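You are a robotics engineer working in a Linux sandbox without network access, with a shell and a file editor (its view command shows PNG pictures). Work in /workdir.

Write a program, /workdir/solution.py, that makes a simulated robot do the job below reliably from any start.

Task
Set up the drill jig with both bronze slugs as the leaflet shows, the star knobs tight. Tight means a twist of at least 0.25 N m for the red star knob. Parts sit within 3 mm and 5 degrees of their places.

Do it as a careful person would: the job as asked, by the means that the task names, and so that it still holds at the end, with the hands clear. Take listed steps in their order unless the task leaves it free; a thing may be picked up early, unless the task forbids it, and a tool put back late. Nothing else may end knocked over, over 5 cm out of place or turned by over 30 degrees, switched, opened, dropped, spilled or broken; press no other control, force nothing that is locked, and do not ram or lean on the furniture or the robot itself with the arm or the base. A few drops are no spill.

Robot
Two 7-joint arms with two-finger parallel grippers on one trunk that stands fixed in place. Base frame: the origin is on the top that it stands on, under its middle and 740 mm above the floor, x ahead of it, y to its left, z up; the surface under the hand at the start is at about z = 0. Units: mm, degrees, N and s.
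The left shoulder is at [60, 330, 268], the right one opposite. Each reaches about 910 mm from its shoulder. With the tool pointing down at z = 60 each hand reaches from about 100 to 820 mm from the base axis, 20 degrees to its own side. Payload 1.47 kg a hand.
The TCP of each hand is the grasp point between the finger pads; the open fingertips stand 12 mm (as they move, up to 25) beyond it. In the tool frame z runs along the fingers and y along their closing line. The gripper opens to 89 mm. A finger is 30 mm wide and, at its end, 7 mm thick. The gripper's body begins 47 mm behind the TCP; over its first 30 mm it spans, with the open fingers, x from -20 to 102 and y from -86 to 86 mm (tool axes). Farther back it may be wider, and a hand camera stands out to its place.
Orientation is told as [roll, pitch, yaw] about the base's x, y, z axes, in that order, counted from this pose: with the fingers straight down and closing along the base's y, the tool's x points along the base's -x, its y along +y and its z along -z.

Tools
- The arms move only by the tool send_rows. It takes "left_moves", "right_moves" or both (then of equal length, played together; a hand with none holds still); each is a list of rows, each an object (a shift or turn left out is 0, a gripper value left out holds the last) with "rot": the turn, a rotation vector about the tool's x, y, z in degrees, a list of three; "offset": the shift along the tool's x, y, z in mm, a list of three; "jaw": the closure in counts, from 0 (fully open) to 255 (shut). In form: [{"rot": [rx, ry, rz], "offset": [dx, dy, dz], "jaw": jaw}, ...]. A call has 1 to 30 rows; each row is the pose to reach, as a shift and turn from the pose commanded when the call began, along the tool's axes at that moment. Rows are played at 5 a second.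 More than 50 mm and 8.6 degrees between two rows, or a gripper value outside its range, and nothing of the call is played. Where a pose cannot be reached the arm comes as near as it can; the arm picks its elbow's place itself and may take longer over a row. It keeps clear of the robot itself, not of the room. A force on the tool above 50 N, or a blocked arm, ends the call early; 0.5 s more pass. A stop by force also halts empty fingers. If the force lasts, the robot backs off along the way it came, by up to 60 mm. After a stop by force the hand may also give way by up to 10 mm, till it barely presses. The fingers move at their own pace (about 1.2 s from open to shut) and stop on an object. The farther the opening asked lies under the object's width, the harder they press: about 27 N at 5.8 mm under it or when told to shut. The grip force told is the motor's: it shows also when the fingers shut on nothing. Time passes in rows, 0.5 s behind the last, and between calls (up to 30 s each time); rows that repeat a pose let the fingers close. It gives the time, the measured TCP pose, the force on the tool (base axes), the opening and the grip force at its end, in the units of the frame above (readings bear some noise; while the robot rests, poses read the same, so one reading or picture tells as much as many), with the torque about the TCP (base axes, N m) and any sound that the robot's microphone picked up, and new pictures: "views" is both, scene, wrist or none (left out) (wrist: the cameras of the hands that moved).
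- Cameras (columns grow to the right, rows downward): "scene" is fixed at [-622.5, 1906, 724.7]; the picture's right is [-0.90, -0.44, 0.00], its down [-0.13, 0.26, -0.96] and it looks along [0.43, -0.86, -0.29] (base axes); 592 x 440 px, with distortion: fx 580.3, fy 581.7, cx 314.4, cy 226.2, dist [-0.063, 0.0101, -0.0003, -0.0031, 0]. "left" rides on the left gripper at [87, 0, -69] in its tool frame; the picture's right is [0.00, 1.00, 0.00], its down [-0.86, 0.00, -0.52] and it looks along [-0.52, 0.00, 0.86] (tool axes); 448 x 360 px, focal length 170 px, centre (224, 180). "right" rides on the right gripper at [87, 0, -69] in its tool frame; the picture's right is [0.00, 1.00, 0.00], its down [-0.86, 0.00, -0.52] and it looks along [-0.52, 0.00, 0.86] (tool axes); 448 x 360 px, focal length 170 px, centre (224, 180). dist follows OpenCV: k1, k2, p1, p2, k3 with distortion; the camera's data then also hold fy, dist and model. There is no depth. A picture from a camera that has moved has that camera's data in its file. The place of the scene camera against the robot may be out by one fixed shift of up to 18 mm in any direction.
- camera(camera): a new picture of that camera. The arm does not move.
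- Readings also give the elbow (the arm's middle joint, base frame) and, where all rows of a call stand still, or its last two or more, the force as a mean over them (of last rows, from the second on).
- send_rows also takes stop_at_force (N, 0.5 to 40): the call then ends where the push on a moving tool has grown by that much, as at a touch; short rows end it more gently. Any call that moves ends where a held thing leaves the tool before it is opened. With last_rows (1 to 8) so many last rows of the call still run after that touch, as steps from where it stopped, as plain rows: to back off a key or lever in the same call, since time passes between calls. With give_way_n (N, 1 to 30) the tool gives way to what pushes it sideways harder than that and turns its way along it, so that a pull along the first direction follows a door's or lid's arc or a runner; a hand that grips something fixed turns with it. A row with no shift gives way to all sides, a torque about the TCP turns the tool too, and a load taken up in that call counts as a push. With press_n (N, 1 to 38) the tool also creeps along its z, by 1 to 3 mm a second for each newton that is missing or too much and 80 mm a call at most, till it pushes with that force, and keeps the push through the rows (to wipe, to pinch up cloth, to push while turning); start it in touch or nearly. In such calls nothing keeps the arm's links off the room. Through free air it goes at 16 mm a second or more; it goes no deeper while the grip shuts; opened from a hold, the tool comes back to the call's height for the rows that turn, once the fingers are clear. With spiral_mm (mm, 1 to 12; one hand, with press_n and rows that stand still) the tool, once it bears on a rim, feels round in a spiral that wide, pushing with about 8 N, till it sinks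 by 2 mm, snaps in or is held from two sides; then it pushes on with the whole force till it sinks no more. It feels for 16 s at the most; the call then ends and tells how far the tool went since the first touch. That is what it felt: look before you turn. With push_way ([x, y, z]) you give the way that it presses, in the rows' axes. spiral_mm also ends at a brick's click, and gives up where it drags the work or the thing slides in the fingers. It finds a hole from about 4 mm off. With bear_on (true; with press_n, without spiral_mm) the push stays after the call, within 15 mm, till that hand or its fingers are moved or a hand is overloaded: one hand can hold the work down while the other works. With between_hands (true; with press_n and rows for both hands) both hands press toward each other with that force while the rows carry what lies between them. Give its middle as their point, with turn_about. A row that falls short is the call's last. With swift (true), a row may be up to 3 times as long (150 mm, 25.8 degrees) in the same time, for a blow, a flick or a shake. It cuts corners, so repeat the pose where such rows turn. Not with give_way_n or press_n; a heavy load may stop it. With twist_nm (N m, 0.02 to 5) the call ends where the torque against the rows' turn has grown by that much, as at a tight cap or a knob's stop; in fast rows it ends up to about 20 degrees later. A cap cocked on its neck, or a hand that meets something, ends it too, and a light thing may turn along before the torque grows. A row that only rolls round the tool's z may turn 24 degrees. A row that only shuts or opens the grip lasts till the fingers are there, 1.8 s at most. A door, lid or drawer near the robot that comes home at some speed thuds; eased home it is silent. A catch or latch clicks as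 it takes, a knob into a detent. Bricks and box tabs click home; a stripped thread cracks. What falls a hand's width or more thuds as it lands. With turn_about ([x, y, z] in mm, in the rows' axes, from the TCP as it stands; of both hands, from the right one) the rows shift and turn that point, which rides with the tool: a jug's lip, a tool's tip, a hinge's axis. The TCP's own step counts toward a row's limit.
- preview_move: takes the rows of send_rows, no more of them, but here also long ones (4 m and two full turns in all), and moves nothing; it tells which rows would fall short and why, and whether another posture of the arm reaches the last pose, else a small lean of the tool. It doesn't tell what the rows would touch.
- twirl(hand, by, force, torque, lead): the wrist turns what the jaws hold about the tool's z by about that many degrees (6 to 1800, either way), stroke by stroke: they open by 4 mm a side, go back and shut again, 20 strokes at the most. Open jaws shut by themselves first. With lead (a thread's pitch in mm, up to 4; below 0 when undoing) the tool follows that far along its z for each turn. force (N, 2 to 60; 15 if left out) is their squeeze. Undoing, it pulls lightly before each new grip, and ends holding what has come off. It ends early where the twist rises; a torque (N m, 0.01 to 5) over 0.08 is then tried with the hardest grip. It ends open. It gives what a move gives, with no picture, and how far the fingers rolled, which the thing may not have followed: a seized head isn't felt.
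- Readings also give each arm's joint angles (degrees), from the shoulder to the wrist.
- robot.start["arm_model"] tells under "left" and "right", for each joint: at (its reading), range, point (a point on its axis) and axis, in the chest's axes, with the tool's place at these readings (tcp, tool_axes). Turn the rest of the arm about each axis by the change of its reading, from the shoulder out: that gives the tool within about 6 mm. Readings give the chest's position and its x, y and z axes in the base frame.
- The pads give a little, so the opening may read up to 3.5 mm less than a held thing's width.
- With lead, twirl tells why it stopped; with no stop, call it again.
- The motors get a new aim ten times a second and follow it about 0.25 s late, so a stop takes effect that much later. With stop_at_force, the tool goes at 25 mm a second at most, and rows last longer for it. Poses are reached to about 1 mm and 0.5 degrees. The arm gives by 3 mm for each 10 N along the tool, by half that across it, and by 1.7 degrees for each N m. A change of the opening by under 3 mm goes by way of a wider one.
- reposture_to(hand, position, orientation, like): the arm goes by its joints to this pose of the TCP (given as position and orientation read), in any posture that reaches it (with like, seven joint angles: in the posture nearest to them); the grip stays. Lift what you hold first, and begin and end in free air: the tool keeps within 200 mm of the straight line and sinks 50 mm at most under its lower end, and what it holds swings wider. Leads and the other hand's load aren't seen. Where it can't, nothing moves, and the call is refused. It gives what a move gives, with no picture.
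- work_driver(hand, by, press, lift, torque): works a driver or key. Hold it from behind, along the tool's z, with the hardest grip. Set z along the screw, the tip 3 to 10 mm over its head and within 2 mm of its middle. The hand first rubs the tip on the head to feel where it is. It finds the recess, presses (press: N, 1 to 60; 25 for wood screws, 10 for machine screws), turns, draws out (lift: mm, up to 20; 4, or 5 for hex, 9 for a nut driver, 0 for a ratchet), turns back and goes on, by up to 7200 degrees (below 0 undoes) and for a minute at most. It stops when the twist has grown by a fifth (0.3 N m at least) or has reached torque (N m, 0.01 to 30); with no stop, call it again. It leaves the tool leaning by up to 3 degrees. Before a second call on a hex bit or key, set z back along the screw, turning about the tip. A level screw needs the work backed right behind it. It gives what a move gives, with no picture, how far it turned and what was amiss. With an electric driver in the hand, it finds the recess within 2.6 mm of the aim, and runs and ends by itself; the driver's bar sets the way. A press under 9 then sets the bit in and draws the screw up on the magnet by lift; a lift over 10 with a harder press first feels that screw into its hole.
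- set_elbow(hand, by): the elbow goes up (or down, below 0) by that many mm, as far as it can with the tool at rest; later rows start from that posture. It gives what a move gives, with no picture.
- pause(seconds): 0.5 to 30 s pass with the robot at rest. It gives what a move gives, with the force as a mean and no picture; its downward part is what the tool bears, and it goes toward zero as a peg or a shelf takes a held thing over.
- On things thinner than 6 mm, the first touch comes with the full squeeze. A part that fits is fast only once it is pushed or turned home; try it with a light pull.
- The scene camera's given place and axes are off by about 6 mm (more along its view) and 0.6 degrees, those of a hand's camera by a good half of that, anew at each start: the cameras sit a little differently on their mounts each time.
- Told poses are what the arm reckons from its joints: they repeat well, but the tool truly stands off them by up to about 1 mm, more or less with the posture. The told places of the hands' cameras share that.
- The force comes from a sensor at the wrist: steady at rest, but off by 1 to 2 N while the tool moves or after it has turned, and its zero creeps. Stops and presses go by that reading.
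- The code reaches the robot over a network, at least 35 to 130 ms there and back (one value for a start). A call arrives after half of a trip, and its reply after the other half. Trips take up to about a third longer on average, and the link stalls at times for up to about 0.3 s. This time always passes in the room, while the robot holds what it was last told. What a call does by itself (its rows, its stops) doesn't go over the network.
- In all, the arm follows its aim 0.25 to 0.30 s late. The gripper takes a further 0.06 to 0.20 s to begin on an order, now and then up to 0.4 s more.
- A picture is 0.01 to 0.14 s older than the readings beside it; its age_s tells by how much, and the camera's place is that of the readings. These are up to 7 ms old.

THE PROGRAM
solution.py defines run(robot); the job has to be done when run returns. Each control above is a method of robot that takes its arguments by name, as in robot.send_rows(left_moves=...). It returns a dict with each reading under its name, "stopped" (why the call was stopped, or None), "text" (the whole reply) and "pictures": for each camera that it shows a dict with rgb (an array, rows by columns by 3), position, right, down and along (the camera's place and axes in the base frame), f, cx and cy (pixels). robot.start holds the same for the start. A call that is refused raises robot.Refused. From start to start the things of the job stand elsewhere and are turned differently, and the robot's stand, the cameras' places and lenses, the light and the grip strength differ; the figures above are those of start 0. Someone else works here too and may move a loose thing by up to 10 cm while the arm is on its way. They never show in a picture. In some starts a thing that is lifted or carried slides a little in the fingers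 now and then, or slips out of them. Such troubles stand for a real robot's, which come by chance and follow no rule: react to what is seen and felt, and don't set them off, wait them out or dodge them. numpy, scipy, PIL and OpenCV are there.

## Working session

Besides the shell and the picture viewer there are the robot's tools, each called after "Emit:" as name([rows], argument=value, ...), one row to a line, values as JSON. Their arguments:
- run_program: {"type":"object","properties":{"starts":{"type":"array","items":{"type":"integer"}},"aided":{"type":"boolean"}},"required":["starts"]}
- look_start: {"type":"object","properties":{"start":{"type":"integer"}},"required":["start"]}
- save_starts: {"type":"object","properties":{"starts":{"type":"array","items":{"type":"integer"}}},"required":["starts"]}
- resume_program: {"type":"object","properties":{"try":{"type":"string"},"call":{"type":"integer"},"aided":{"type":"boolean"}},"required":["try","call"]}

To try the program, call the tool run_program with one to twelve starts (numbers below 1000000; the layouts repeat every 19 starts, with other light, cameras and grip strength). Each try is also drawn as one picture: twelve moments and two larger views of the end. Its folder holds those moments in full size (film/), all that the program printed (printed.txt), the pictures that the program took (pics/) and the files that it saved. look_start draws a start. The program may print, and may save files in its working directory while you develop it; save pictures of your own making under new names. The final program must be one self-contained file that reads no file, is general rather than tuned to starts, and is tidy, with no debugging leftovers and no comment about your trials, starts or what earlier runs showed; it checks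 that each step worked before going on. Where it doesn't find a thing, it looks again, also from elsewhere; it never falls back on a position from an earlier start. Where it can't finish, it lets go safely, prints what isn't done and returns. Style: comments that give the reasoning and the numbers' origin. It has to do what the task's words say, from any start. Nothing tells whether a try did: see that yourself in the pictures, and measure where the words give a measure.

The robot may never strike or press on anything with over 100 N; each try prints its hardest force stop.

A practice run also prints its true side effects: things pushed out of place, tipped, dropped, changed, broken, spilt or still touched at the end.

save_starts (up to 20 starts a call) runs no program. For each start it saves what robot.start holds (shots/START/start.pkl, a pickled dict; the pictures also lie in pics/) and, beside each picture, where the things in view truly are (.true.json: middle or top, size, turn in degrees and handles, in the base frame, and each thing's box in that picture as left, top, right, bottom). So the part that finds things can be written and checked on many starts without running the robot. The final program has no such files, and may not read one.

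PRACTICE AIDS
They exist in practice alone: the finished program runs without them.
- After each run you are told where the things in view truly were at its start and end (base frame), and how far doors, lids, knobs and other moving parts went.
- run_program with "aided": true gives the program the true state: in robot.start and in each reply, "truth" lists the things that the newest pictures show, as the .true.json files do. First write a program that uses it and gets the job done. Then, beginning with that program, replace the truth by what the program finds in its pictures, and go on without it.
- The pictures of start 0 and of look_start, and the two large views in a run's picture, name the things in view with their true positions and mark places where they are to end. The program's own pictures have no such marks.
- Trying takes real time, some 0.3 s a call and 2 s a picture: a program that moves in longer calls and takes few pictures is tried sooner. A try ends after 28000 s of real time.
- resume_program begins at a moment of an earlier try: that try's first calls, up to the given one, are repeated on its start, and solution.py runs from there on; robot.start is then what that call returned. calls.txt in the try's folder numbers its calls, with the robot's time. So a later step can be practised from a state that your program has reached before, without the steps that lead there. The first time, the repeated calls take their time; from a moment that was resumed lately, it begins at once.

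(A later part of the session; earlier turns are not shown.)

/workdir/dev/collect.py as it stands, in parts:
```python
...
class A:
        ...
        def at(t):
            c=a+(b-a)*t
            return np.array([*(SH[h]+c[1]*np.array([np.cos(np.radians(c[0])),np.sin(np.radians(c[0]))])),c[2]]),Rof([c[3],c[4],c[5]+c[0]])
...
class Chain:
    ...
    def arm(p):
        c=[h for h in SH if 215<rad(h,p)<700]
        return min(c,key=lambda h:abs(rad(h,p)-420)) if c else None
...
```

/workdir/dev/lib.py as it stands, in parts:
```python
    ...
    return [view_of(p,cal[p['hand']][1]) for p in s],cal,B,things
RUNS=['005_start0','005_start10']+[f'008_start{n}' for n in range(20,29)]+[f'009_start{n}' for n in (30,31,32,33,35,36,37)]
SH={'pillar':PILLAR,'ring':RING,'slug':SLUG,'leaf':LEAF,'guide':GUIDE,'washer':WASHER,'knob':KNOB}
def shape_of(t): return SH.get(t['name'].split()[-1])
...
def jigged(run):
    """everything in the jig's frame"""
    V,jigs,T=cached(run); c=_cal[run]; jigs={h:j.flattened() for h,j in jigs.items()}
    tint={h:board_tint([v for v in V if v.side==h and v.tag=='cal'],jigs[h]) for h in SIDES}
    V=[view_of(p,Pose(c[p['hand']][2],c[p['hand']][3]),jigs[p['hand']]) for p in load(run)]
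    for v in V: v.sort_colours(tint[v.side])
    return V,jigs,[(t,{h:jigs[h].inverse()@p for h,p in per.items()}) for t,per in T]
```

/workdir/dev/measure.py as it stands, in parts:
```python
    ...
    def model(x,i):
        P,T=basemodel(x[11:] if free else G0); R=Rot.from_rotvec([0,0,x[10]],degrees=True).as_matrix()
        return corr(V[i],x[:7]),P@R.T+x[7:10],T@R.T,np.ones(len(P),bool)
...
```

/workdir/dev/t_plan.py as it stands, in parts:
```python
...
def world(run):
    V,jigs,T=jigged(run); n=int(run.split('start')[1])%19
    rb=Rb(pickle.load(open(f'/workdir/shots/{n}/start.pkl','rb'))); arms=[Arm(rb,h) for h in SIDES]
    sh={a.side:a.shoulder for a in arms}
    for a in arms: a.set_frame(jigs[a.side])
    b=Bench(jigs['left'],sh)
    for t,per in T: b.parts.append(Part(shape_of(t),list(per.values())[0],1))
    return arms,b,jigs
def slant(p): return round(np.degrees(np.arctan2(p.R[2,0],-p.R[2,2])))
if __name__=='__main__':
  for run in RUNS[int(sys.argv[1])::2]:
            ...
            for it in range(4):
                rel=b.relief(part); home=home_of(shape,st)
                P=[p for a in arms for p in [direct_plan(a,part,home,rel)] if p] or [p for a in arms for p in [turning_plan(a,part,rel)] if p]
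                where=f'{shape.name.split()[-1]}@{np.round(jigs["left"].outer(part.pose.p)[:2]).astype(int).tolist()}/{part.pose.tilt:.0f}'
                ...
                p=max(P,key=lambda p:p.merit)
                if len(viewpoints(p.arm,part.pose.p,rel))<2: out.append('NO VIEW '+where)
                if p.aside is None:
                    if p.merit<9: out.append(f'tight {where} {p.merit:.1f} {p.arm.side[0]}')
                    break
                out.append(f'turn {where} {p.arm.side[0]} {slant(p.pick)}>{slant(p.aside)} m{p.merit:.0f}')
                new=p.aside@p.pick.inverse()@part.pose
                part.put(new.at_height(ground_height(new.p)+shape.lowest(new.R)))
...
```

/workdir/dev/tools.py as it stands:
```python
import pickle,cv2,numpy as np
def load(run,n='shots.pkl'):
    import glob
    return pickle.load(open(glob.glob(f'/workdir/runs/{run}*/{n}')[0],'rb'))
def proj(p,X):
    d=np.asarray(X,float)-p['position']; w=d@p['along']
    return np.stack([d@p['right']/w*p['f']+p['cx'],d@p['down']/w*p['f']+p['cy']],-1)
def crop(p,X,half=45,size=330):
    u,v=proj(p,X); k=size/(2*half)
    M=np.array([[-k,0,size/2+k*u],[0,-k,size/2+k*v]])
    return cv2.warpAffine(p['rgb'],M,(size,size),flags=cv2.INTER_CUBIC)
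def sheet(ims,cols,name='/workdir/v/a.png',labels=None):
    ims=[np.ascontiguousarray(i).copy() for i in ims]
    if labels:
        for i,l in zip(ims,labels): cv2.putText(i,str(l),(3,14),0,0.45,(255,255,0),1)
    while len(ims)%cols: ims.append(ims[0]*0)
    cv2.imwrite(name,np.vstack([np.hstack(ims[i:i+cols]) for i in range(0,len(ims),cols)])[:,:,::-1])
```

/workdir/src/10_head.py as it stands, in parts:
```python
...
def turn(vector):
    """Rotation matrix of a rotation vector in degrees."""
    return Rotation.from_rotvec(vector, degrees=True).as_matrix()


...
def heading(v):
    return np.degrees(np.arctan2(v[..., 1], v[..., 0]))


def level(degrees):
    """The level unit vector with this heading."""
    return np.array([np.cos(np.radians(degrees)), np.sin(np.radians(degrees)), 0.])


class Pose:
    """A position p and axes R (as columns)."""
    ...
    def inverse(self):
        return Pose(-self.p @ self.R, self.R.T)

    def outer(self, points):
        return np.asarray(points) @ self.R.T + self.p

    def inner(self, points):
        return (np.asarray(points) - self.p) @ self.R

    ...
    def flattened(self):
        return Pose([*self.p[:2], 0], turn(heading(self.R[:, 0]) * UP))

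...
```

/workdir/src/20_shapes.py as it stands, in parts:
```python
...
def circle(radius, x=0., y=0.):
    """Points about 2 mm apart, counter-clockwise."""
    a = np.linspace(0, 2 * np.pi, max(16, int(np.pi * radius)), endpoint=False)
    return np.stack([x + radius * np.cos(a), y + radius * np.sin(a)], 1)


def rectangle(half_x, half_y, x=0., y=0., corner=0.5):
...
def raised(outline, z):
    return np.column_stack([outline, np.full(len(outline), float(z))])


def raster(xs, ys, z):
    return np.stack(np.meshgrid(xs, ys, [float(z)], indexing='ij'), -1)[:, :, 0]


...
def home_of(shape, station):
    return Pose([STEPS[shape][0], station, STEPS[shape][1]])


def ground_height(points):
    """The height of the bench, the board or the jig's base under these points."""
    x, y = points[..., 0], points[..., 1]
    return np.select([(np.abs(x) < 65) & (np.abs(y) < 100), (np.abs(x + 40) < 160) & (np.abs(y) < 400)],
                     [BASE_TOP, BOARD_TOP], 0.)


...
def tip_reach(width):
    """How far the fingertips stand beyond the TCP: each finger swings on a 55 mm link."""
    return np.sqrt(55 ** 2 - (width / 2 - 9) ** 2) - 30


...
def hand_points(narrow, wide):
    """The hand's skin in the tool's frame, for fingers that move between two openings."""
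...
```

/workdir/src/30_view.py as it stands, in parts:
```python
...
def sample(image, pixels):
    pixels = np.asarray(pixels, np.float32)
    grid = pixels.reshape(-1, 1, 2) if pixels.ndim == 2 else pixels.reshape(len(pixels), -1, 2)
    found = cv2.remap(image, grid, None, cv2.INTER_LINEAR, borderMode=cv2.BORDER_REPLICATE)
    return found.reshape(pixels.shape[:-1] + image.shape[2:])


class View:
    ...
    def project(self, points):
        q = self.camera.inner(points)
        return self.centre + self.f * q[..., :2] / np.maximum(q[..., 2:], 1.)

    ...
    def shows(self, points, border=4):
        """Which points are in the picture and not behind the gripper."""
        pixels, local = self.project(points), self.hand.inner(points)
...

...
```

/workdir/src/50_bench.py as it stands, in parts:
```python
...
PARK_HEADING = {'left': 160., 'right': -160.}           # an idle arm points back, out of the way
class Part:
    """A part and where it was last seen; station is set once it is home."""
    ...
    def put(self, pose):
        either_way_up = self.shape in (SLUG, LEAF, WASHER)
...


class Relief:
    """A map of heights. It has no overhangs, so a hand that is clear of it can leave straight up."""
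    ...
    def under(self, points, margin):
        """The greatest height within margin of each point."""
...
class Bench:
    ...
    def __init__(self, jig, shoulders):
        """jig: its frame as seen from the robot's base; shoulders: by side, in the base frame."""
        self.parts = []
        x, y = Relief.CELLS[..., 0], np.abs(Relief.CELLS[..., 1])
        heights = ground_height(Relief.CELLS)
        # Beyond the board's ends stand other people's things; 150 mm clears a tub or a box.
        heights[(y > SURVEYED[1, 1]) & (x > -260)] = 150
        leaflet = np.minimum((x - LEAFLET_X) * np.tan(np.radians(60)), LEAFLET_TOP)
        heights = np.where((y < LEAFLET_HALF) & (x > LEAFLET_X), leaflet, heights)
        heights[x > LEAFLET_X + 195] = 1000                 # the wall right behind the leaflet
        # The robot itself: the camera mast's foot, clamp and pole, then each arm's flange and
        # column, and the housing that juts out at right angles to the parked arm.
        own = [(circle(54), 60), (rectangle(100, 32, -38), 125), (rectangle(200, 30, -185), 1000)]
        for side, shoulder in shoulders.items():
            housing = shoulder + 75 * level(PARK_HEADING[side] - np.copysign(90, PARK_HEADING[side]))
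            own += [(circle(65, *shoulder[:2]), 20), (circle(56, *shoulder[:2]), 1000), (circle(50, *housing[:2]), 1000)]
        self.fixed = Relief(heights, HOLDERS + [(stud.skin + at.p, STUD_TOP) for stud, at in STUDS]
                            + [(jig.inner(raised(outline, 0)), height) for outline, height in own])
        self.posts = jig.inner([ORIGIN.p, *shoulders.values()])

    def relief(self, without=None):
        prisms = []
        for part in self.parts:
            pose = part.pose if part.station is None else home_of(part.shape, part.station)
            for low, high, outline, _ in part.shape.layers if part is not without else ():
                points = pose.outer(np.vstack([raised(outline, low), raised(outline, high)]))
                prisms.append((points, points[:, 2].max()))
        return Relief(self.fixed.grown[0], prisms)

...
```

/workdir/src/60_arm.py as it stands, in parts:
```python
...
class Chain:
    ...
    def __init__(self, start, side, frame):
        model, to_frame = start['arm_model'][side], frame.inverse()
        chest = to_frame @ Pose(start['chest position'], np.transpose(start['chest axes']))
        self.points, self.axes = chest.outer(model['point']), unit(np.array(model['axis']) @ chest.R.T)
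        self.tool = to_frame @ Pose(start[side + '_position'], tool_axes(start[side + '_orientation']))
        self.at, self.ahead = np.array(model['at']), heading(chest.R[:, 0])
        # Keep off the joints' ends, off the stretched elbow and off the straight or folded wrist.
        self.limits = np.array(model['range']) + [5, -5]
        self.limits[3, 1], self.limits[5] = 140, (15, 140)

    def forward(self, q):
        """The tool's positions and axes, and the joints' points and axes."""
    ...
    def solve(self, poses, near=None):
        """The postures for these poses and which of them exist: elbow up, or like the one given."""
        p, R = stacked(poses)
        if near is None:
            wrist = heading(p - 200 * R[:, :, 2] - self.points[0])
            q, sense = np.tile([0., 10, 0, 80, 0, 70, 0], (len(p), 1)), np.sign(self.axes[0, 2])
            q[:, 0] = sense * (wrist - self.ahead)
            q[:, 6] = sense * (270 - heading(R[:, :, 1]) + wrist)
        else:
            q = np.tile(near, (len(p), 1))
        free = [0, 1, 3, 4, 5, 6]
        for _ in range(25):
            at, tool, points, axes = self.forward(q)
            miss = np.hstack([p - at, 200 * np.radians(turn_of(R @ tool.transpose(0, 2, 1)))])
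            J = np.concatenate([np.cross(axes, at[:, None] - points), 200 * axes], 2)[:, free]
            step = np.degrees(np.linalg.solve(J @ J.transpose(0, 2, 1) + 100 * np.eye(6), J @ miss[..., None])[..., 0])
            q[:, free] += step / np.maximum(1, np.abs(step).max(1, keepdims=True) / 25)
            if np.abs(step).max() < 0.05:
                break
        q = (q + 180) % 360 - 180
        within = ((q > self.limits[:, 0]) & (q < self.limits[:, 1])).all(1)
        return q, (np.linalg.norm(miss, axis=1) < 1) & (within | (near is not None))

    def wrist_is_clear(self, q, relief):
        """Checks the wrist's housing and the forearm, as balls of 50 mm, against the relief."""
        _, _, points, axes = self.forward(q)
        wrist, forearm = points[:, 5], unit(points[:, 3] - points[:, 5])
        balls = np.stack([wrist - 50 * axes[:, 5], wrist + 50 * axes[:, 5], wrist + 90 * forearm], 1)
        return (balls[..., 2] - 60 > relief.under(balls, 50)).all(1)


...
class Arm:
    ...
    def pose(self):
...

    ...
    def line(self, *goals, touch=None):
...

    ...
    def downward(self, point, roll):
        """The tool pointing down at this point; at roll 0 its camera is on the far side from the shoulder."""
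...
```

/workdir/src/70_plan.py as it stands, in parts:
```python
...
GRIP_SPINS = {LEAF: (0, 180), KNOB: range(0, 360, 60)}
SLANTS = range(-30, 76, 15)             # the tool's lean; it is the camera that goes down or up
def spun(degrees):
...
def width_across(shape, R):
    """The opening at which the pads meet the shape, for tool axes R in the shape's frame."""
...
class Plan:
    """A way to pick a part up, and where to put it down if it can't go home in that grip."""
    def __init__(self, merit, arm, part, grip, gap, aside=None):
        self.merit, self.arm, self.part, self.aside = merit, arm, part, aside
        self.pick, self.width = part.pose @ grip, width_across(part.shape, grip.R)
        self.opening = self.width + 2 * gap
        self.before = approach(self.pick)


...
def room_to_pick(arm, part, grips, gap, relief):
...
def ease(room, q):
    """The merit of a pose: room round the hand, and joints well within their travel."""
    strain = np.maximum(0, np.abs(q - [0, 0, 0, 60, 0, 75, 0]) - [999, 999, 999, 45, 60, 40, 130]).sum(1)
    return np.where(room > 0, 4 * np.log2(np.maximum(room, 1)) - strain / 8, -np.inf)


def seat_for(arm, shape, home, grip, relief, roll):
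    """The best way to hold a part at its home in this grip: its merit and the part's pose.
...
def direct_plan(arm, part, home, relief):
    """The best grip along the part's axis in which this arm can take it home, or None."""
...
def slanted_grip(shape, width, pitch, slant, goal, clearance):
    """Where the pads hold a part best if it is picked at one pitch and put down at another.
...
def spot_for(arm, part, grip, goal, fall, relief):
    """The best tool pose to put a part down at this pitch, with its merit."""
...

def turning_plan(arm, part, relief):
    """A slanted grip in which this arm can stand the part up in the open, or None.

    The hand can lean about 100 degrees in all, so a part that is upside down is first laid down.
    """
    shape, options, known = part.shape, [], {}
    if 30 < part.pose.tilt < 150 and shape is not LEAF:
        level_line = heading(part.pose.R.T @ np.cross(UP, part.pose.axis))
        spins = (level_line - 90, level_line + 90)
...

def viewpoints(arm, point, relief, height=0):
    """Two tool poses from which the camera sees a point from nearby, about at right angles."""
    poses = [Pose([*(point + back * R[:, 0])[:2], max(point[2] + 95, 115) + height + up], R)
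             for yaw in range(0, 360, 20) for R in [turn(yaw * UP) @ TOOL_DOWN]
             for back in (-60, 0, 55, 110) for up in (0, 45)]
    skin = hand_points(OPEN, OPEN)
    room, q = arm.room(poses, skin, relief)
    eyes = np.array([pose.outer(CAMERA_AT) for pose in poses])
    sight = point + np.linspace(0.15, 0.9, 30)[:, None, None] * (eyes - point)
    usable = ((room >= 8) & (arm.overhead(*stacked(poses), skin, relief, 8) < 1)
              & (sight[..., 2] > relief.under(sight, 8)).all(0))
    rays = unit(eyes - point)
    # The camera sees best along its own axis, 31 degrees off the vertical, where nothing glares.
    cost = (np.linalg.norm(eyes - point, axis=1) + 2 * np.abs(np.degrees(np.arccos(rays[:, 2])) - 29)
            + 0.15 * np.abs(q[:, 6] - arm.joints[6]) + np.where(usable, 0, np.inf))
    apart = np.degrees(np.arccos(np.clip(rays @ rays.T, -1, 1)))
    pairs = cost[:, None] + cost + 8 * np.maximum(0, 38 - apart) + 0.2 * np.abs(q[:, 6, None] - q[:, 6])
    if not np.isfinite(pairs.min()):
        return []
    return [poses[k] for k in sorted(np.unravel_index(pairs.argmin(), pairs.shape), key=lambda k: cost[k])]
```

```bash
cd /workdir && python3 - <<'E'
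import re
s=open('src/60_arm.py').read()
s=s.replace("""        # Keep off the joints' ends, off the stretched elbow and off the straight or folded wrist.
        self.limits = np.array(model['range']) + [5, -5]
        self.limits[3, 1], self.limits[5] = 140, (15, 140)
""","""        # Keep off the joints' ends, off the stretched elbow and off the folded wrist.
        self.limits = np.array(model['range']) + [4, -4]
        self.limits[3, 0], self.limits[5] = 35, (-60, 140)
""")
s=s.replace("np.tile([0., 10, 0, 80, 0, 70, 0]","np.tile([0., 10, 0, 120, 0, 50, 0]")
open('src/60_arm.py','w').write(s)
s=open('src/70_plan.py').read()
s=s.replace("np.abs(q - [0, 0, 0, 60, 0, 75, 0]) - [999, 999, 999, 45, 60, 40, 130]","np.abs(q - [0, 0, 0, 115, 0, 65, 0]) - [999, 999, 999, 50, 60, 50, 130]")
open('src/70_plan.py','w').write(s)
E
(OMP_NUM_THREADS=1 python3 dev/t_plan.py 0 > /tmp/p0.txt 2>&1 &  OMP_NUM_THREADS=1 python3 dev/t_plan.py 1 > /tmp/p1.txt 2>&1; wait); cut -c1-700 /tmp/p0.txt /tmp/p1.txt
```

```text
start0 9s turn slug@[260, 373]/0 r -15>-15 m43; turn guide@[163, -47]/179 l -15>75 m24; turn guide@[154, -94]/90 l -15>75 m32; turn guide@[156, 346]/177 r 60>-27 m28; turn guide@[155, 181]/90 r -15>75 m31; turn guide@[105, 131]/0 r 0>0 m43; turn guide@[105, 131]/0 r 0>0 m43; tight washer@[256, -145]/0 7.9 l; tight washer@[254, 205]/0 8.0 r
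start20 2s tight leaf@[355, -138]/0 8.0 l; tight washer@[255, -145]/0 7.9 l; tight washer@[255, 205]/0 8.0 r
start22 3s tight leaf@[459, -375]/0 8.0 r; tight washer@[255, -247]/0 7.9 l; tight washer@[255, 103]/0 8.0 r; turn knob@[212, -333]/0 l 0>0 m44
start24 9s NO PLAN leaf@[254, -319]/0; tight leaf@[542, 286]/7 7.8 l; turn guide@[111, 109]/0 r -15>-15 m42; turn guide@[106, 105]/0 r -15>-15 m42; turn guide@[106, 105]/0 r -15>-15 m42; turn guide@[106, 105]/0 r -15>-15 m42; tight washer@[256, -146]/0 8.0 l; tight washer@[256, 204]/0 8.0 r
start26 3s tight washer@[257, -145]/0 7.9 l; tight washer@[256, 205]/0 8.0 r
start28 3s NO PLAN leaf@[205, 317]/23; tight washer@[257, -144]/0 8.0 l; tight washer@[257, 206]/0 8.0 r
start31 5s NO PLAN pillar@[510, -169]/90; turn ring@[146, 238]/14 r 0>-13 m44; tight leaf@[105, -114]/0 5.1 l; tight leaf@[307, 225]/0 8.0 r; tight washer@[204, -94]/0 7.9 l; tight washer@[205, 255]/0 8.0 r
start33 9s tight leaf@[387, -331]/17 6.0 r; turn guide@[81, 117]/0 r -15>-15 m42; turn guide@[80, 132]/0 r -15>-15 m42; turn guide@[80, 132]/0 r -15>-15 m42; turn guide@[80, 132]/0 r -15>-15 m42; tight washer@[254, -193]/0 8.0 l; tight washer@[254, 157]/0 7.9 r
start36 2s tight washer@[254, -145]/0 8.0 l; tight washer@[254, 205]/0 8.0 r
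start10 3s turn slug@[177, -39]/89 l 60>-29 m37; NO PLAN guide@[576, 298]/91; tight washer@[256, -145]/0 8.0 l; tight washer@[256, 206]/0 8.0 r
start21 3s tight washer@[255, -194]/0 8.0 l; tight washer@[255, 157]/0 7.9 r; turn knob@[187, -115]/57 l -15>42 m39
start23 3s tight ring@[242, -359]/1 8.9 l; tight leaf@[407, 309]/14 8.4 l; turn guide@[177, -304]/0 l 0>0 m43; tight washer@[204, -195]/0 8.0 l; tight washer@[204, 154]/0 8.0 r
start25 2s tight washer@[256, -145]/0 7.9 l; tight washer@[257, 205]/0 8.0 r
start27 14s turn ring@[97, -116]/0 l -15>-15 m43; turn ring@[81, -143]/0 l -15>-15 m43; turn ring@[81, -143]/0 l -15>-15 m43; turn ring@[81, -143]/0 l -15>-15 m43; turn leaf@[293, -412]/0 l -30>-30 m31; tight leaf@[417, 234]/15 8.4 l; tight washer@[205, -244]/0 8.0 l; tight washer@[205, 107]/0 8.0 r; NO PLAN knob@[170, -393]/0; turn knob@[70, 66]/0 r -30>-30 m39; turn knob@[82, 132]/0 r -15>-15 m42; turn knob@[82, 132]/0 r -15>-15 m42; turn knob@[82, 132]/0 r -15>-15 m42
start30 2s tight leaf@[375, -414]/0 -0.2 r; tight leaf@[360, 268]/0 5.8 l; tight washer@[254, -246]/0 7.9 l; tight washer@[254, 105]/0 8.0 l; NO PLAN knob@[195, -405]/52
start32 3s tight washer@[254, -145]/0 7.9 l; tight washer@[254, 204]/0 7.9 r; turn knob@[193, -83]/57 l -15>42 m38
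start35 4s turn slug@[243, -410]/0 l -30>-30 m43; tight guide@[504, -53]/0 7.3 l; tight washer@[256, -245]/0 8.0 l; tight washer@[256, 106]/0 8.0 l
start37 4s turn slug@[278, 375]/0 l -15>-15 m43; tight washer@[257, -146]/0 8.0 l; tight washer@[257, 205]/0 7.9 r
```

```bash
cd /workdir && python3 - <<'E'
s=open('src/50_bench.py').read()
old=s[s.index("        # The robot itself: the camera mast's"):s.index("        self.posts =")]
new='''        # The robot itself: the camera mast's foot, clamp and pole, each arm's flange and column,
        # and the shoulder's housing, which juts out at right angles to the arm that is parked.
        own = [(circle(54), 60), (rectangle(100, 32, -38), 125), (rectangle(200, 30, -185), 1000)]
        own += [(circle(radius, *at[:2]), height) for at in shoulders.values() for radius, height in ((65, 20), (56, 1000))]
        self.fixed = {}
        for side, idle in zip(SIDES, SIDES[::-1]):
            housing = shoulders[idle] + 75 * level(PARK_HEADING[idle] - np.copysign(90, PARK_HEADING[idle]))
            robot = [(jig.inner(raised(outline, 0)), height) for outline, height in own + [(circle(50, *housing[:2]), 1000)]]
            self.fixed[side] = Relief(heights, HOLDERS + [(stud.skin + at.p, STUD_TOP) for stud, at in STUDS] + robot)
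'''
s=s.replace(old,new)
s=s.replace("    def relief(self, without=None):\n        prisms = []","    def relief(self, side, without=None):\n        \"\"\"Everything that stands in the way of the arm on this side.\"\"\"\n        prisms = []")
s=s.replace("return Relief(self.fixed.grown[0], prisms)","return Relief(self.fixed[side].grown[0], prisms)")
open('src/50_bench.py','w').write(s)
s=open('dev/t_plan.py').read()
s=s.replace("rel=b.relief(part);","rel={h:b.relief(h,part) for h in SIDES};").replace("home,rel)","home,rel[a.side])").replace("(a,part,rel)","(a,part,rel[a.side])").replace("part.pose.p,rel)","part.pose.p,rel[p.arm.side])").replace("p.merit<9","p.merit<7.5")
open('dev/t_plan.py','w').write(s)
E
cat > dev/t_dbg.py <<'E'
exec(open('/workdir/dev/t_plan.py').read().split("if __name__")[0])
def why(a,pose,skin,rel):
    pts=pose.outer(skin); bad=pts[:,2]<=rel.under(pts,2)-0.2
    q,ok=a.chain.solve([pose]); wc=a.chain.wrist_is_clear(q,rel)[0]
    return ('B%d(h%.0f)'%(bad.sum(),rel.under(pts,2)[bad].max()) if bad.any() else '')+('' if ok[0] else 'K%s'%q[0,[3,5,6]].round().astype(int).tolist())+('' if wc else 'W') or 'ok'
def case(run,xy,move=None):
    arms,b,jigs=world(run)
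    part=min(b.parts,key=lambda p:np.linalg.norm(jigs['left'].outer(p.pose.p)[:2]-xy)); sh=part.shape
    if move: part.put(Pose(jigs['left'].inner([*move,0])+(sh.height/2)*UP))
    print('==',run,sh.name,part.pose.p,part.pose.axis,'yaw',heading(part.pose.R[:,0]))
    for a in arms:
        rel=b.relief(a.side,part); tips=GRIP_HEIGHT[sh]-sh.height/2
        grips=[Pose([0,0,tips+tip_reach(width_across(sh,R))],R) for spin in GRIP_SPINS.get(sh,range(0,360,45)) for R in [turn(spin*UP)@TOOL_DOWN]]
        w=width_across(sh,grips[0].R)
        print(a.side,[why(a,part.pose@g,hand_points(w,w+14),rel) for g in grips],[seat_for(a,sh,home_of(sh,s),grips[0],rel,0)[0].round() for s in STATIONS])
    return arms,b,part
if __name__=='__main__':
    case('005_start0',(156,346),(105,131))
    case('008_start24',(111,109))
    case('008_start24',(254,-319))
    case('008_start28',(205,317))
    case('008_start27',(97,-116))
    case('008_start27',(170,-393))
E
OMP_NUM_THREADS=1 python3 dev/t_dbg.py
```

```text
== 005_start0 drill guide [-305.22   99.73   11.  ] [0. 0. 1.] yaw 0.0
left ['K[-178, 29, -103]W', 'K[-178, 29, -58]W', 'B4(h63)K[-178, 29, -13]W', 'K[-178, 29, 32]W', 'K[-178, 29, 77]W', 'K[-178, 29, 122]W', 'B4(h63)K[-178, 29, 167]W', 'K[-178, 29, -148]W'] [np.float64(14.0), np.float64(14.0)]
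right ['W', 'W', 'B4(h63)K[130, 32, 175]W', 'W', 'W', 'W', 'B4(h63)W', 'W'] [np.float64(14.0), np.float64(14.0)]
== 008_start24 drill guide [-300.1    79.68   10.94] [-0. -0.  1.] yaw -41.240531566175946
left ['K[178, 26, -144]W', 'K[178, 26, -99]W', 'B22(h125)K[178, 26, -54]W', 'K[178, 26, -9]W', 'K[178, 26, 36]W', 'K[178, 26, 81]W', 'K[178, 26, 126]W', 'K[178, 26, 171]W'] [np.float64(14.0), np.float64(14.0)]
right ['W', 'W', 'B22(h125)W', 'W', 'W', 'W', 'W', 'W'] [np.float64(14.0), np.float64(14.0)]
== 008_start24 jig leaf [-156.83 -348.7    13.85] [-0.  0.  1.] yaw -172.36374063189356
left ['B42(h150)', 'B42(h150)'] [np.float64(10.0), np.float64(9.0)]
right ['B42(h150)K[-175, 30, -2]W', 'B42(h150)K[-175, 30, 178]W'] [np.float64(9.0), np.float64(11.0)]
== 008_start28 jig leaf [-205.49  287.67   11.04] [-0.38  0.    0.92] yaw -88.4384215260121
left ['B159(h1000)K[-157, -72, 110]W', 'B159(h1000)K[-157, -72, -71]W'] [np.float64(10.0), np.float64(9.0)]
right ['B202(h1000)W', 'B163(h1000)W'] [np.float64(9.0), np.float64(10.0)]
== 008_start27 seat ring [-263.52  -47.58   10.18] [ 0. -0.  1.] yaw 171.95410305839076
left ['W', 'W', 'W', 'B27(h125)W', 'W', 'W', 'W', 'W'] [np.float64(14.0), np.float64(14.0)]
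right ['K[-180, 27, 88]W', 'K[-180, 28, 43]W', 'K[-180, 28, -2]W', 'B27(h125)K[-180, 28, -47]W', 'K[-179, 28, -92]W', 'K[-179, 28, -137]W', 'K[-179, 28, 178]W', 'K[-180, 28, 133]W'] [np.float64(14.0), np.float64(14.0)]
== 008_start27 star knob [-189.52 -324.83   19.73] [-0.  0.  1.] yaw -114.9580392726984
left ['B266(h1000)K[18, 81, 146]W', 'B382(h1000)K[18, 81, -154]W', 'B283(h1000)K[18, 81, -94]W', 'B355(h1000)K[18, 81, -34]W', 'B287(h1000)K[18, 81, 26]W', 'B46(h1000)K[18, 81, 86]W'] [np.float64(14.0), np.float64(14.0)]
right ['B24(h1000)K[-161, 79, -96]W', 'B84(h1000)K[-161, 79, -157]W', 'B49(h1000)K[-161, 78, 143]W', 'B68(h1000)K[-161, 78, 83]W', 'B25(h150)K[-162, 78, 24]W', 'K[-161, 78, -36]W'] [np.float64(14.0), np.float64(14.0)]
```

```bash
cd /workdir && cat > dev/t_dbg2.py <<'E'
exec(open('/workdir/dev/t_dbg.py').read().split("if __name__=='__main__':\n    case")[0])
arms,b,part=case('005_start0',(156,346),(105,131))
a=arms[1]; rel=b.relief('right',part)
q,ok=a.chain.solve([a.downward(part.pose.p,0)])
_,_,P,A=a.chain.forward(q); print(q); print(a.frame.outer(P[0])); print(A[0])
import json,collections
names=collections.defaultdict(list)
for n in range(19):
    for f in glob.glob(f'/workdir/shots/{n}/pics/*scene*.true.json'):
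        T=json.load(open(f)); T=T if isinstance(T,list) else T.get('things',T)
        B=[t for t in T if t['name']=='jig base']
        for t in T:
            if shape_of(t) is None: names[t['name']].append((n,np.round(t.get('centre',t.get('top'))).astype(int).tolist(),t.get('size')))
for k,v in names.items(): print(k,len(v),v[:3])
E
OMP_NUM_THREADS=1 python3 dev/t_dbg2.py; ls shots/5/pics
```

```text
== 005_start0 drill guide [-305.22   99.73   11.  ] [0. 0. 1.] yaw 0.0
left ['K[-178, 29, -103]W', 'K[-178, 29, -58]W', 'B4(h63)K[-178, 29, -13]W', 'K[-178, 29, 32]W', 'K[-178, 29, 77]W', 'K[-178, 29, 122]W', 'B4(h63)K[-178, 29, 167]W', 'K[-178, 29, -148]W'] [np.float64(14.0), np.float64(14.0)]
right ['W', 'W', 'B4(h63)K[130, 32, 175]W', 'W', 'W', 'W', 'B4(h63)W', 'W'] [np.float64(14.0), np.float64(14.0)]
[[ 84.52  21.52   0.   129.89   0.01  28.62   0.03]]
[[  60.1  -330.1   268.  ]
 [  60.1  -330.1   268.  ]
 [  70.37 -223.09  540.62]
 [  75.01 -174.49  521.41]
 [  97.22   56.38  257.74]
 [  97.22   56.38  257.74]
 [ 104.51  131.99  160.8 ]]
[[ 0.    0.    1.  ]
 [-1.    0.09  0.  ]
 [ 0.03  0.37  0.93]
 [-1.    0.09 -0.  ]
 [ 0.05  0.48 -0.88]
 [-1.    0.09  0.  ]
 [-0.   -0.   -1.  ]]
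jig base 18 [(0, [410, 30, 51], [200.0, 130.0, 85.0]), (1, [410, 30, 51], [200.0, 130.0, 85.0]), (2, [410, -20, 51], [200.0, 130.0, 85.0])]
jig kit board 14 [(0, [370, 30, 10], [800.0, 320.0, 20.0]), (1, [370, 30, 10], [800.0, 320.0, 20.0]), (2, [370, -20, 10], [800.0, 320.0, 20.0])]
drill jig leaflet 10 [(0, [638, 30, 133], [420.0, 193.0, 265.0]), (3, [638, -70, 133], [420.0, 193.0, 265.0]), (4, [591, -28, 133], [420.0, 193.0, 265.0])]
blue t-shirt 2 [(9, [549, 567, 50], None), (15, [549, 167, 50], None)]
laundry tub 1 [(15, [555, 170, 45], [310.0, 240.0, 90.0])]
address label 1 [(15, [264, -870, 75], [100.0, 92.0, 0.0])]
000_left.json
000_left.png
000_left.true.json
000_right.json
000_right.png
000_right.true.json
000_scene.json
000_scene.png
000_scene.true.json
```

```bash
cd /workdir && python3 - <<'E'
import sys; sys.path.insert(0,'dev')
from tools import *
ims=[cv2.imread(f'shots/{n}/pics/'+[f for f in sorted(__import__('os').listdir(f'shots/{n}/pics')) if f.endswith('scene.png')][0])[:,:,::-1] for n in (5,8,9,15)]
sheet(ims,2,labels=[5,8,9,15])
E
```

```text
(no output)
```

View /workdir/v/a.png

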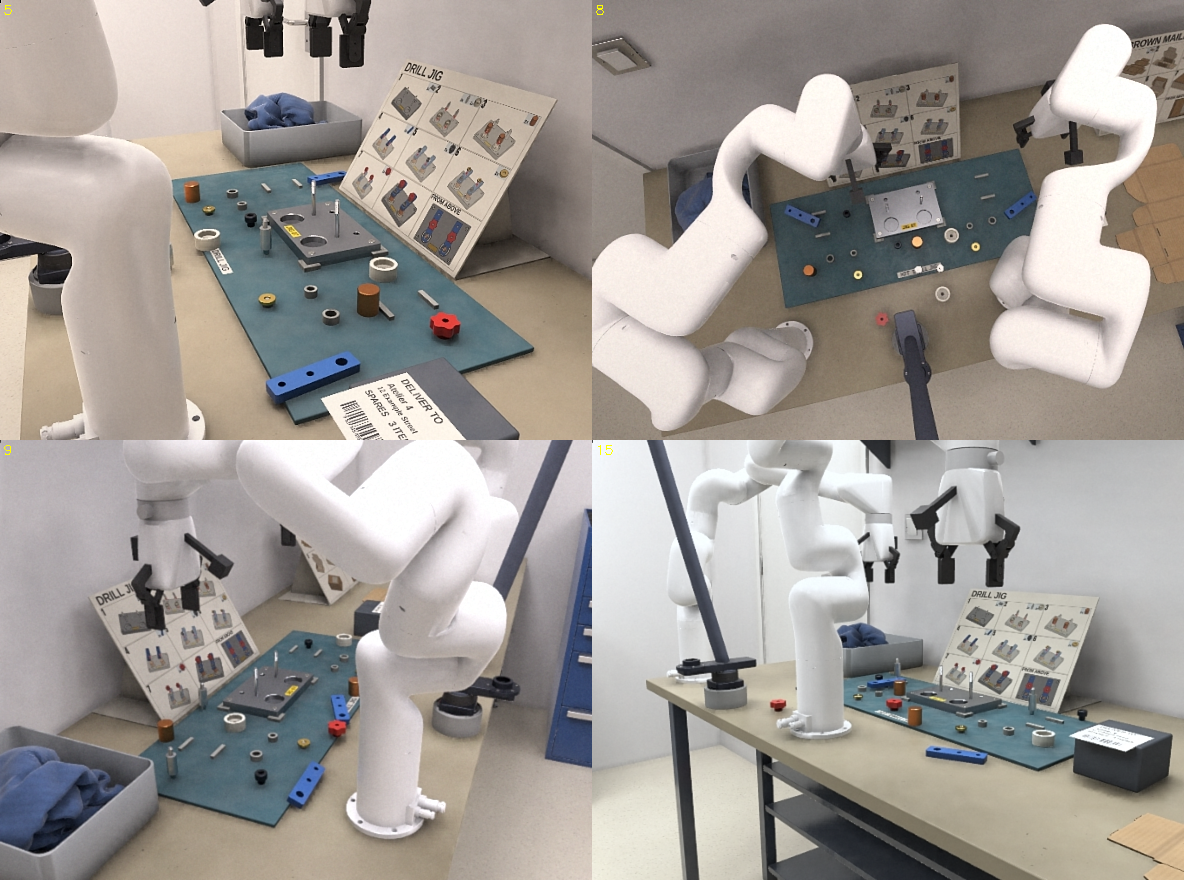

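```bash
cd /workdir && cat > dev/t_dbg2.py <<'E'
exec(open('/workdir/dev/lib.py').read())
ims=[]
for run in ('008_start24','009_start30','009_start37'):
    V,jigs,T=jigged(run)
    for y0,z in ((-500,75),(500,90)):
        G=raster(np.arange(300,-320,-2.),np.arange(y0+150,y0-150,-2.),z)
        S=[v for v in V if v.tag=='survey']
        best=np.full(G.shape[:2],1e9); im=np.zeros(G.shape,np.uint8)
        for v in S:
            d=np.linalg.norm(G-v.camera.p,axis=-1)+1e6*~v.shows(G); m=(d<best)&(d<1e5)
            im[m]=sample(v.rgb,v.project(G))[m]; best=np.minimum(best,d)
        im=cv2.resize(im,None,fx=1.3,fy=1.3)
        for y in (400,420,440):
            u=int(((y0+150)-np.sign(y0)*y)/2*1.3); cv2.line(im,(u,0),(u,999),(255,0,255),1)
        for x in (-200,-100,0,100):
            u=int((300-x)/2*1.3); cv2.line(im,(0,u),(15,u),(255,255,0),1)
        ims.append(im)
sheet(ims,6)
E
OMP_NUM_THREADS=1 python3 dev/t_dbg2.py
```

```text
(no output)
```

View /workdir/v/a.png

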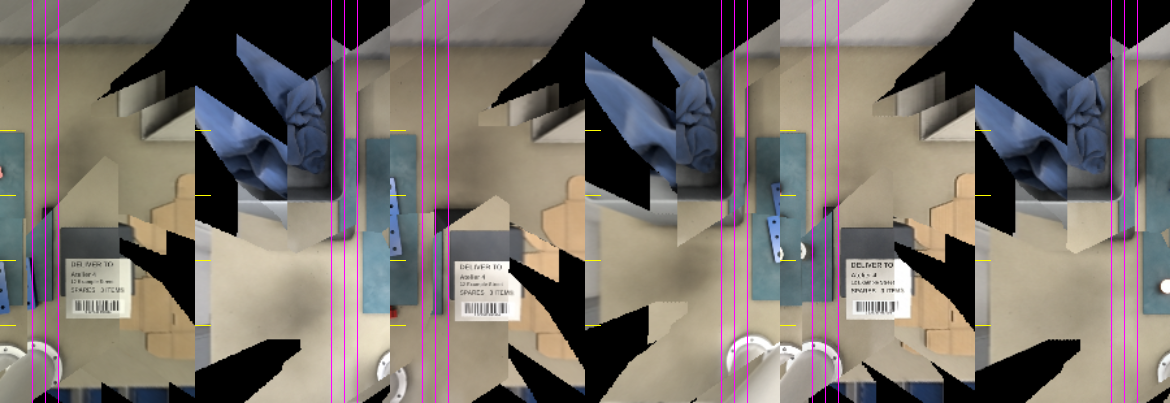

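```bash
cd /workdir && python3 - <<'E'
s=open('src/50_bench.py').read()
old=s[s.index("        x, y = Relief.CELLS[..., 0]"):s.index("        own += [(circle(radius")]
new='''        x, y = Relief.CELLS[..., 0], Relief.CELLS[..., 1]
        heights = ground_height(Relief.CELLS)
        # Other people's things stand beyond the board's ends: a tub, a parcel, another leaflet.
        heights[(y > 416) & (x > -25)] = 135
        heights[(y < -440) & (x > -200)] = 85
        heights[(y < -550) & (x > 60)] = LEAFLET_TOP
        leaflet = np.minimum((x - LEAFLET_X) * np.tan(np.radians(60)), LEAFLET_TOP)
        heights = np.where((np.abs(y) < LEAFLET_HALF) & (x > LEAFLET_X), leaflet, heights)
        heights[x > LEAFLET_X + 195] = 1000                 # the wall right behind the leaflet
        # The robot itself: the camera mast's foot, clamp and leaning pole, each arm's flange and
        # column, and the shoulder's housing, which juts out at right angles to the parked arm.
        own = [(circle(54), 60), (rectangle(100, 32, -38), 125), (circle(22), 190), (rectangle(180, 25, -195), 1000)]
'''
s=s.replace(old,new)
open('src/50_bench.py','w').write(s)
s=open('src/60_arm.py').read()
s=s.replace("wrist - 50 * axes[:, 5], wrist + 50 * axes[:, 5]","wrist - 35 * axes[:, 5], wrist + 35 * axes[:, 5]")
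open('src/60_arm.py','w').write(s)
E
cat > dev/tp.sh <<'E'
cd /workdir; (OMP_NUM_THREADS=1 python3 dev/t_plan.py 0 > /tmp/p0.txt 2>&1 &  OMP_NUM_THREADS=1 python3 dev/t_plan.py 1 > /tmp/p1.txt 2>&1; wait); cut -c1-600 /tmp/p0.txt /tmp/p1.txt
E
bash dev/tp.sh
```

```text
start0 9s turn slug@[260, 373]/0 r 15>15 m44; turn guide@[163, -47]/179 l -15>75 m24; turn guide@[154, -94]/90 l -15>75 m32; turn guide@[156, 346]/177 r 60>-27 m28; turn guide@[155, 181]/90 r -15>75 m31
start20 3s 
start22 3s 
start24 3s 
start26 4s 
start28 4s NO PLAN leaf@[205, 317]/23
start31 6s NO PLAN pillar@[510, -169]/90; turn ring@[146, 238]/14 r 0>-13 m44
start33 4s 
start36 4s 
start10 4s turn slug@[177, -39]/89 l 60>-29 m37; NO PLAN guide@[576, 298]/91
start21 4s turn knob@[187, -115]/57 l 30>-27 m40
start23 3s 
start25 3s 
start27 6s NO VIEW knob@[170, -393]/0; turn knob@[170, -393]/0 r -30>-30 m40; turn knob@[70, 66]/0 r -15>-15 m40
start30 4s NO PLAN knob@[195, -405]/52
start32 5s turn knob@[193, -83]/57 l 30>-27 m41
start35 6s turn slug@[243, -410]/0 r -15>-15 m43; tight guide@[504, -53]/0 7.3 l
start37 6s turn slug@[278, 375]/0 l -15>-15 m44
```

```bash
cd /workdir && cat > dev/t_dbg2.py <<'E'
exec(open('/workdir/dev/t_dbg.py').read().split("if __name__=='__main__':\n    case")[0])
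def tcase(run,xy):
    arms,b,jigs=world(run)
    part=min(b.parts,key=lambda p:np.linalg.norm(jigs['left'].outer(p.pose.p)[:2]-xy)); shape=part.shape
    print('==',run,shape.name,part.pose.p,part.pose.axis,'yaw',heading(part.pose.R[:,0]),[(o.shape.name,(o.pose.p-part.pose.p).round()) for o in b.parts if o is not part and np.linalg.norm(o.pose.p-part.pose.p)<90])
    if 30 < part.pose.tilt < 150 and shape is not LEAF:
        level_line = heading(part.pose.R.T @ np.cross(UP, part.pose.axis)); spins = (level_line - 90, level_line + 90)
    else: spins = GRIP_SPINS.get(shape, range(0, 360, 60))
    for a in arms:
        rel=b.relief(a.side,part)
        for spin in spins:
            R = (part.pose @ spun(spin)).R; pitch = round(np.degrees(np.arctan2(-R[2, 0], R[2, 2]))); width = width_across(shape, turn(spin * UP)); o=[]
            for slant in SLANTS:
                final=(slant-pitch+180)%360-180
                if not -36<final<81: continue
                g=slanted_grip(shape,width,pitch,slant,0,1.5)
                o.append(f'{slant}:'+(why(a,part.pose@spun(spin)@g[1],hand_points(width,width+8),rel) if g else 'nogrip'))
            print(a.side[0],round(spin),pitch,' '.join(o))
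tcase('008_start28',(205,317)); tcase('009_start31',(510,-169)); tcase('005_start10',(576,298)); tcase('009_start30',(195,-405))
E
OMP_NUM_THREADS=1 python3 dev/t_dbg2.py
```

```text
== 008_start28 jig leaf [-205.49  287.67   11.04] [-0.38  0.    0.92] yaw -88.4384215260121 [('drill guide', array([75., 22.,  8.]))]
l 0 -1 -30:B82(h1000)K[-157, 86, 13]W -15:B152(h1000)K[-162, -28, 2]W 0:B168(h1000)K[-157, -73, 107]W 15:B98(h1000)K[-162, 53, 165]W 30:B29(h1000)K[-170, 56, -173]W 45:B4(h1000) 60:B3(h0) 75:B33(h31)
l 180 1 -30:B13(h1000)K[-170, 57, 6]W -15:B94(h1000)K[-162, 53, -15]W 0:B168(h1000)K[-157, -73, -74]W 15:B153(h1000)K[-162, -28, -178]W 30:B89(h1000)K[-157, 86, -167]W 45:B42(h1000)K[-179, 58, 163]W 60:B5(h1000) 75:B34(h0)
r 0 -1 -30:B215(h1000)K[45, 92, 4]W -15:B238(h1000)W 0:B219(h1000)W 15:B138(h1000) 30:B34(h1000) 45:B4(h1000) 60:B3(h0)W 75:B33(h31)K[110, -71, -22]W
r 180 1 -30:B13(h1000) -15:B94(h1000) 0:B177(h1000)W 15:B213(h1000)K[49, 80, -176]W 30:B210(h1000)K[45, 92, -176]W 45:B197(h1000)K[45, 102, -175]W 60:B174(h1000)K[45, 112, -173]W 75:B145(h1000)K[45, 120, -171]W
== 009_start31 rest pillar [ 150.38 -249.93    9.25] [ 1.   -0.02  0.  ] yaw -91.19154255606662 []
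l 90 90 60:B345(h1000)K[45, 104, -147]W 75:B354(h1000)K[45, 112, -147]W
l 270 -90 -30:B184(h1000)K[45, 87, 37]W -15:B94(h180)
r 90 90 60:B345(h1000)K[26, 129, -164]W 75:B354(h1000)K[1, 149, -159]W
r 270 -90 -30:B184(h1000) -15:B94(h180)
== 005_start10 drill guide [165.33 267.66  10.91] [ 1.   -0.   -0.02] yaw 89.86016977994592 []
l -90 91 60:B278(h1000)K[46, 117, -178]W 75:B315(h1000)K[40, 133, -178]W
l 90 -91 -30:B188(h1000)W -15:B87(h222)
r -90 91 60:B278(h1000)K[45, 93, -144] 75:B315(h1000)K[45, 100, -144]W
r 90 -91 -30:B188(h1000)K[45, 77, 40] -15:B87(h222)K[45, 68, 44]
== 009_start30 star knob [-214.21 -334.8    14.02] [-0.78 -0.14  0.61] yaw -32.279708218687354 []
l -151 52 30:B212(h1000)K[45, 69, 110]W 45:B316(h1000)K[45, 74, 117]W 60:B458(h1000)K[0, 95, 107]W 75:B581(h1000)K[2, 101, 111]W
l 29 -52 -30:B435(h1000)K[45, 69, -70]W -15:B344(h1000)K[38, 71, -80]W 0:B170(h1000)K[37, 71, -90]W 15:B91(h1000)K[40, 70, -99]
r -151 52 30:B40(h1000)K[-162, 40, -113]W 45:B60(h1000)K[-163, 60, -146]W 60:B85(h1000)K[-178, 59, 178]W 75:B117(h1000)
r 29 -52 -30:B40(h1000)K[-162, 41, 67]W -15:B8(h1000)K[-155, 76, 114]W 0:K[-166, 44, 139]W 15:K[-179, 43, 158]W
```

```bash
cd /workdir && python3 - <<'E'
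s=open('src/60_arm.py').read()
s=s.replace("""        return (balls[..., 2] - 60 > relief.under(balls, 50)).all(1)
""","""        at_own_column = np.linalg.norm((balls - self.points[0])[..., :2], axis=-1) < 112    # the elbow's limit sees to that
        return ((balls[..., 2] - 60 > relief.under(balls, 50)) | at_own_column).all(1)
""")
open('src/60_arm.py','w').write(s)
s=open('src/70_plan.py').read()
old=s[s.index("def turning_plan"):s.index("def viewpoints")]
new='''def relay_plan(arm, part, relief, turning):
    """A slanted grip in which this arm can put the part down in the open, or None.

    With turning the part is stood up; as the hand can lean about 100 degrees in all, a part that is
    upside down is laid down first. Without, it is only fetched out of a tight corner.
    """
    shape, options, known = part.shape, [], {}
    if 30 < part.pose.tilt < 150 and shape is not LEAF:
        level_line = heading(part.pose.R.T @ np.cross(UP, part.pose.axis))
        spins = (level_line - 90, level_line + 90)
    else:
        spins = GRIP_SPINS.get(shape, range(0, 360, 15))
    for gap, clearance in ((7, 1.5), (4, 1.5), (7, 4), (7, 9.5)):
        choices = []
        for spin in spins:
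            R = (part.pose @ spun(spin)).R
            pitch = round(np.degrees(np.arctan2(-R[2, 0], R[2, 2])))
            width = width_across(shape, turn(spin * UP))
            for slant, goal in itertools.product(SLANTS, (pitch,) if not turning else (0,) if abs(pitch) < 135 else (-90, 90)):
                final = (slant + goal - pitch + 180) % 360 - 180
                if -36 < final < 81:
                    key = pitch, slant, goal, clearance
                    if key not in known:
                        known[key] = slanted_grip(shape, width, *key)
                    if known[key]:
                        merit, grip, fall = known[key]
                        choices.append((merit - (abs(slant) + abs(final)) / 30, spun(spin) @ grip, grip, goal, fall, key))
        if choices:
            room, q = room_to_pick(arm, part, [choice[1] for choice in choices], gap, relief)
            options += [(choice[0] + extra - (7 - gap) / 2, gap, *choice[1:])
                        for choice, extra in zip(choices, ease(room, q)) if extra > -np.inf]
    best, spots = None, {}
    for merit, gap, grip, unspun, goal, fall, key in sorted(options, key=lambda option: -option[0]):
        if key not in spots and len(spots) < 6:
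            spots[key] = spot_for(arm, part, unspun, goal, fall, relief)
            if merit + spots[key][0] > (best.merit if best else -np.inf):
                best = Plan(merit + spots[key][0], arm, part, grip, gap, spots[key][1])
    return best


def best_plan(arms, part, home, bench):
    """The best way to take the part home, or else to bring it a step nearer to that; or None."""
    reliefs = {arm: bench.relief(arm.side, part) for arm in arms}
    ways = [lambda arm: direct_plan(arm, part, home, reliefs[arm]),
            lambda arm: relay_plan(arm, part, reliefs[arm], True),
            lambda arm: relay_plan(arm, part, reliefs[arm], False)]
    if 2 < part.pose.tilt < 35:
        # A part that leans on an edge can also be gripped as if it lay level.
        levelled = Part(part.shape, Pose(part.pose.p, part.pose.flattened().R), part.sureness)
        ways.append(lambda arm: relay_plan(arm, levelled, reliefs[arm], True))
    for way in ways:
        plans = [plan for plan in map(way, arms) if plan]
        if plans:
            return max(plans, key=lambda plan: plan.merit)
    return None


'''
s=s.replace(old,new)
s=s.replace("self.merit, self.arm, self.part, self.aside = merit, arm, part, aside","self.merit, self.arm, self.grip, self.aside = merit, arm, grip, aside")
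open('src/70_plan.py','w').write(s)
s=open('dev/t_plan.py').read()
s=s.replace("P=[p for a in arms for p in [direct_plan(a,part,home,rel[a.side])] if p] or [p for a in arms for p in [turning_plan(a,part,rel[a.side])] if p]","P=[p for p in [best_plan(arms,part,home,b)] if p]")
s=s.replace("new=p.aside@p.pick.inverse()@part.pose","new=p.aside@p.grip.inverse()")
open('dev/t_plan.py','w').write(s)
E
bash dev/tp.sh
```

```text
start0 12s turn slug@[260, 373]/0 r 15>15 m44; turn guide@[163, -47]/179 l -15>75 m24; turn guide@[154, -94]/90 l -15>75 m33; turn guide@[156, 346]/177 r 60>-27 m28; turn guide@[155, 181]/90 r -15>75 m31
start20 4s 
start22 5s 
start24 5s 
start26 5s 
start28 6s turn leaf@[205, 317]/23 r 0>0 m35
start31 10s turn pillar@[510, -169]/90 l -30>-30 m31; turn pillar@[205, -220]/90 l -15>75 m34; turn ring@[146, 238]/14 r 0>-13 m44
start33 5s 
start36 5s 
start10 8s turn slug@[177, -39]/89 l 60>-29 m37; turn guide@[576, 298]/91 r 60>60 m25; turn guide@[406, 181]/91 r -15>76 m23
start21 6s turn knob@[187, -115]/57 l 30>-27 m40
start23 5s 
start25 5s 
start27 7s turn knob@[170, -393]/0 r -30>-30 m40; turn knob@[70, 66]/0 r -15>-15 m40
start30 7s turn knob@[195, -405]/52 r -30>-30 m38; turn knob@[304, -421]/52 r 0>52 m32
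start32 6s turn knob@[193, -83]/57 l 30>-27 m41
start35 7s turn slug@[243, -410]/0 r -15>-15 m43; tight guide@[504, -53]/0 7.3 l
start37 7s turn slug@[278, 375]/0 l -15>-15 m44
```

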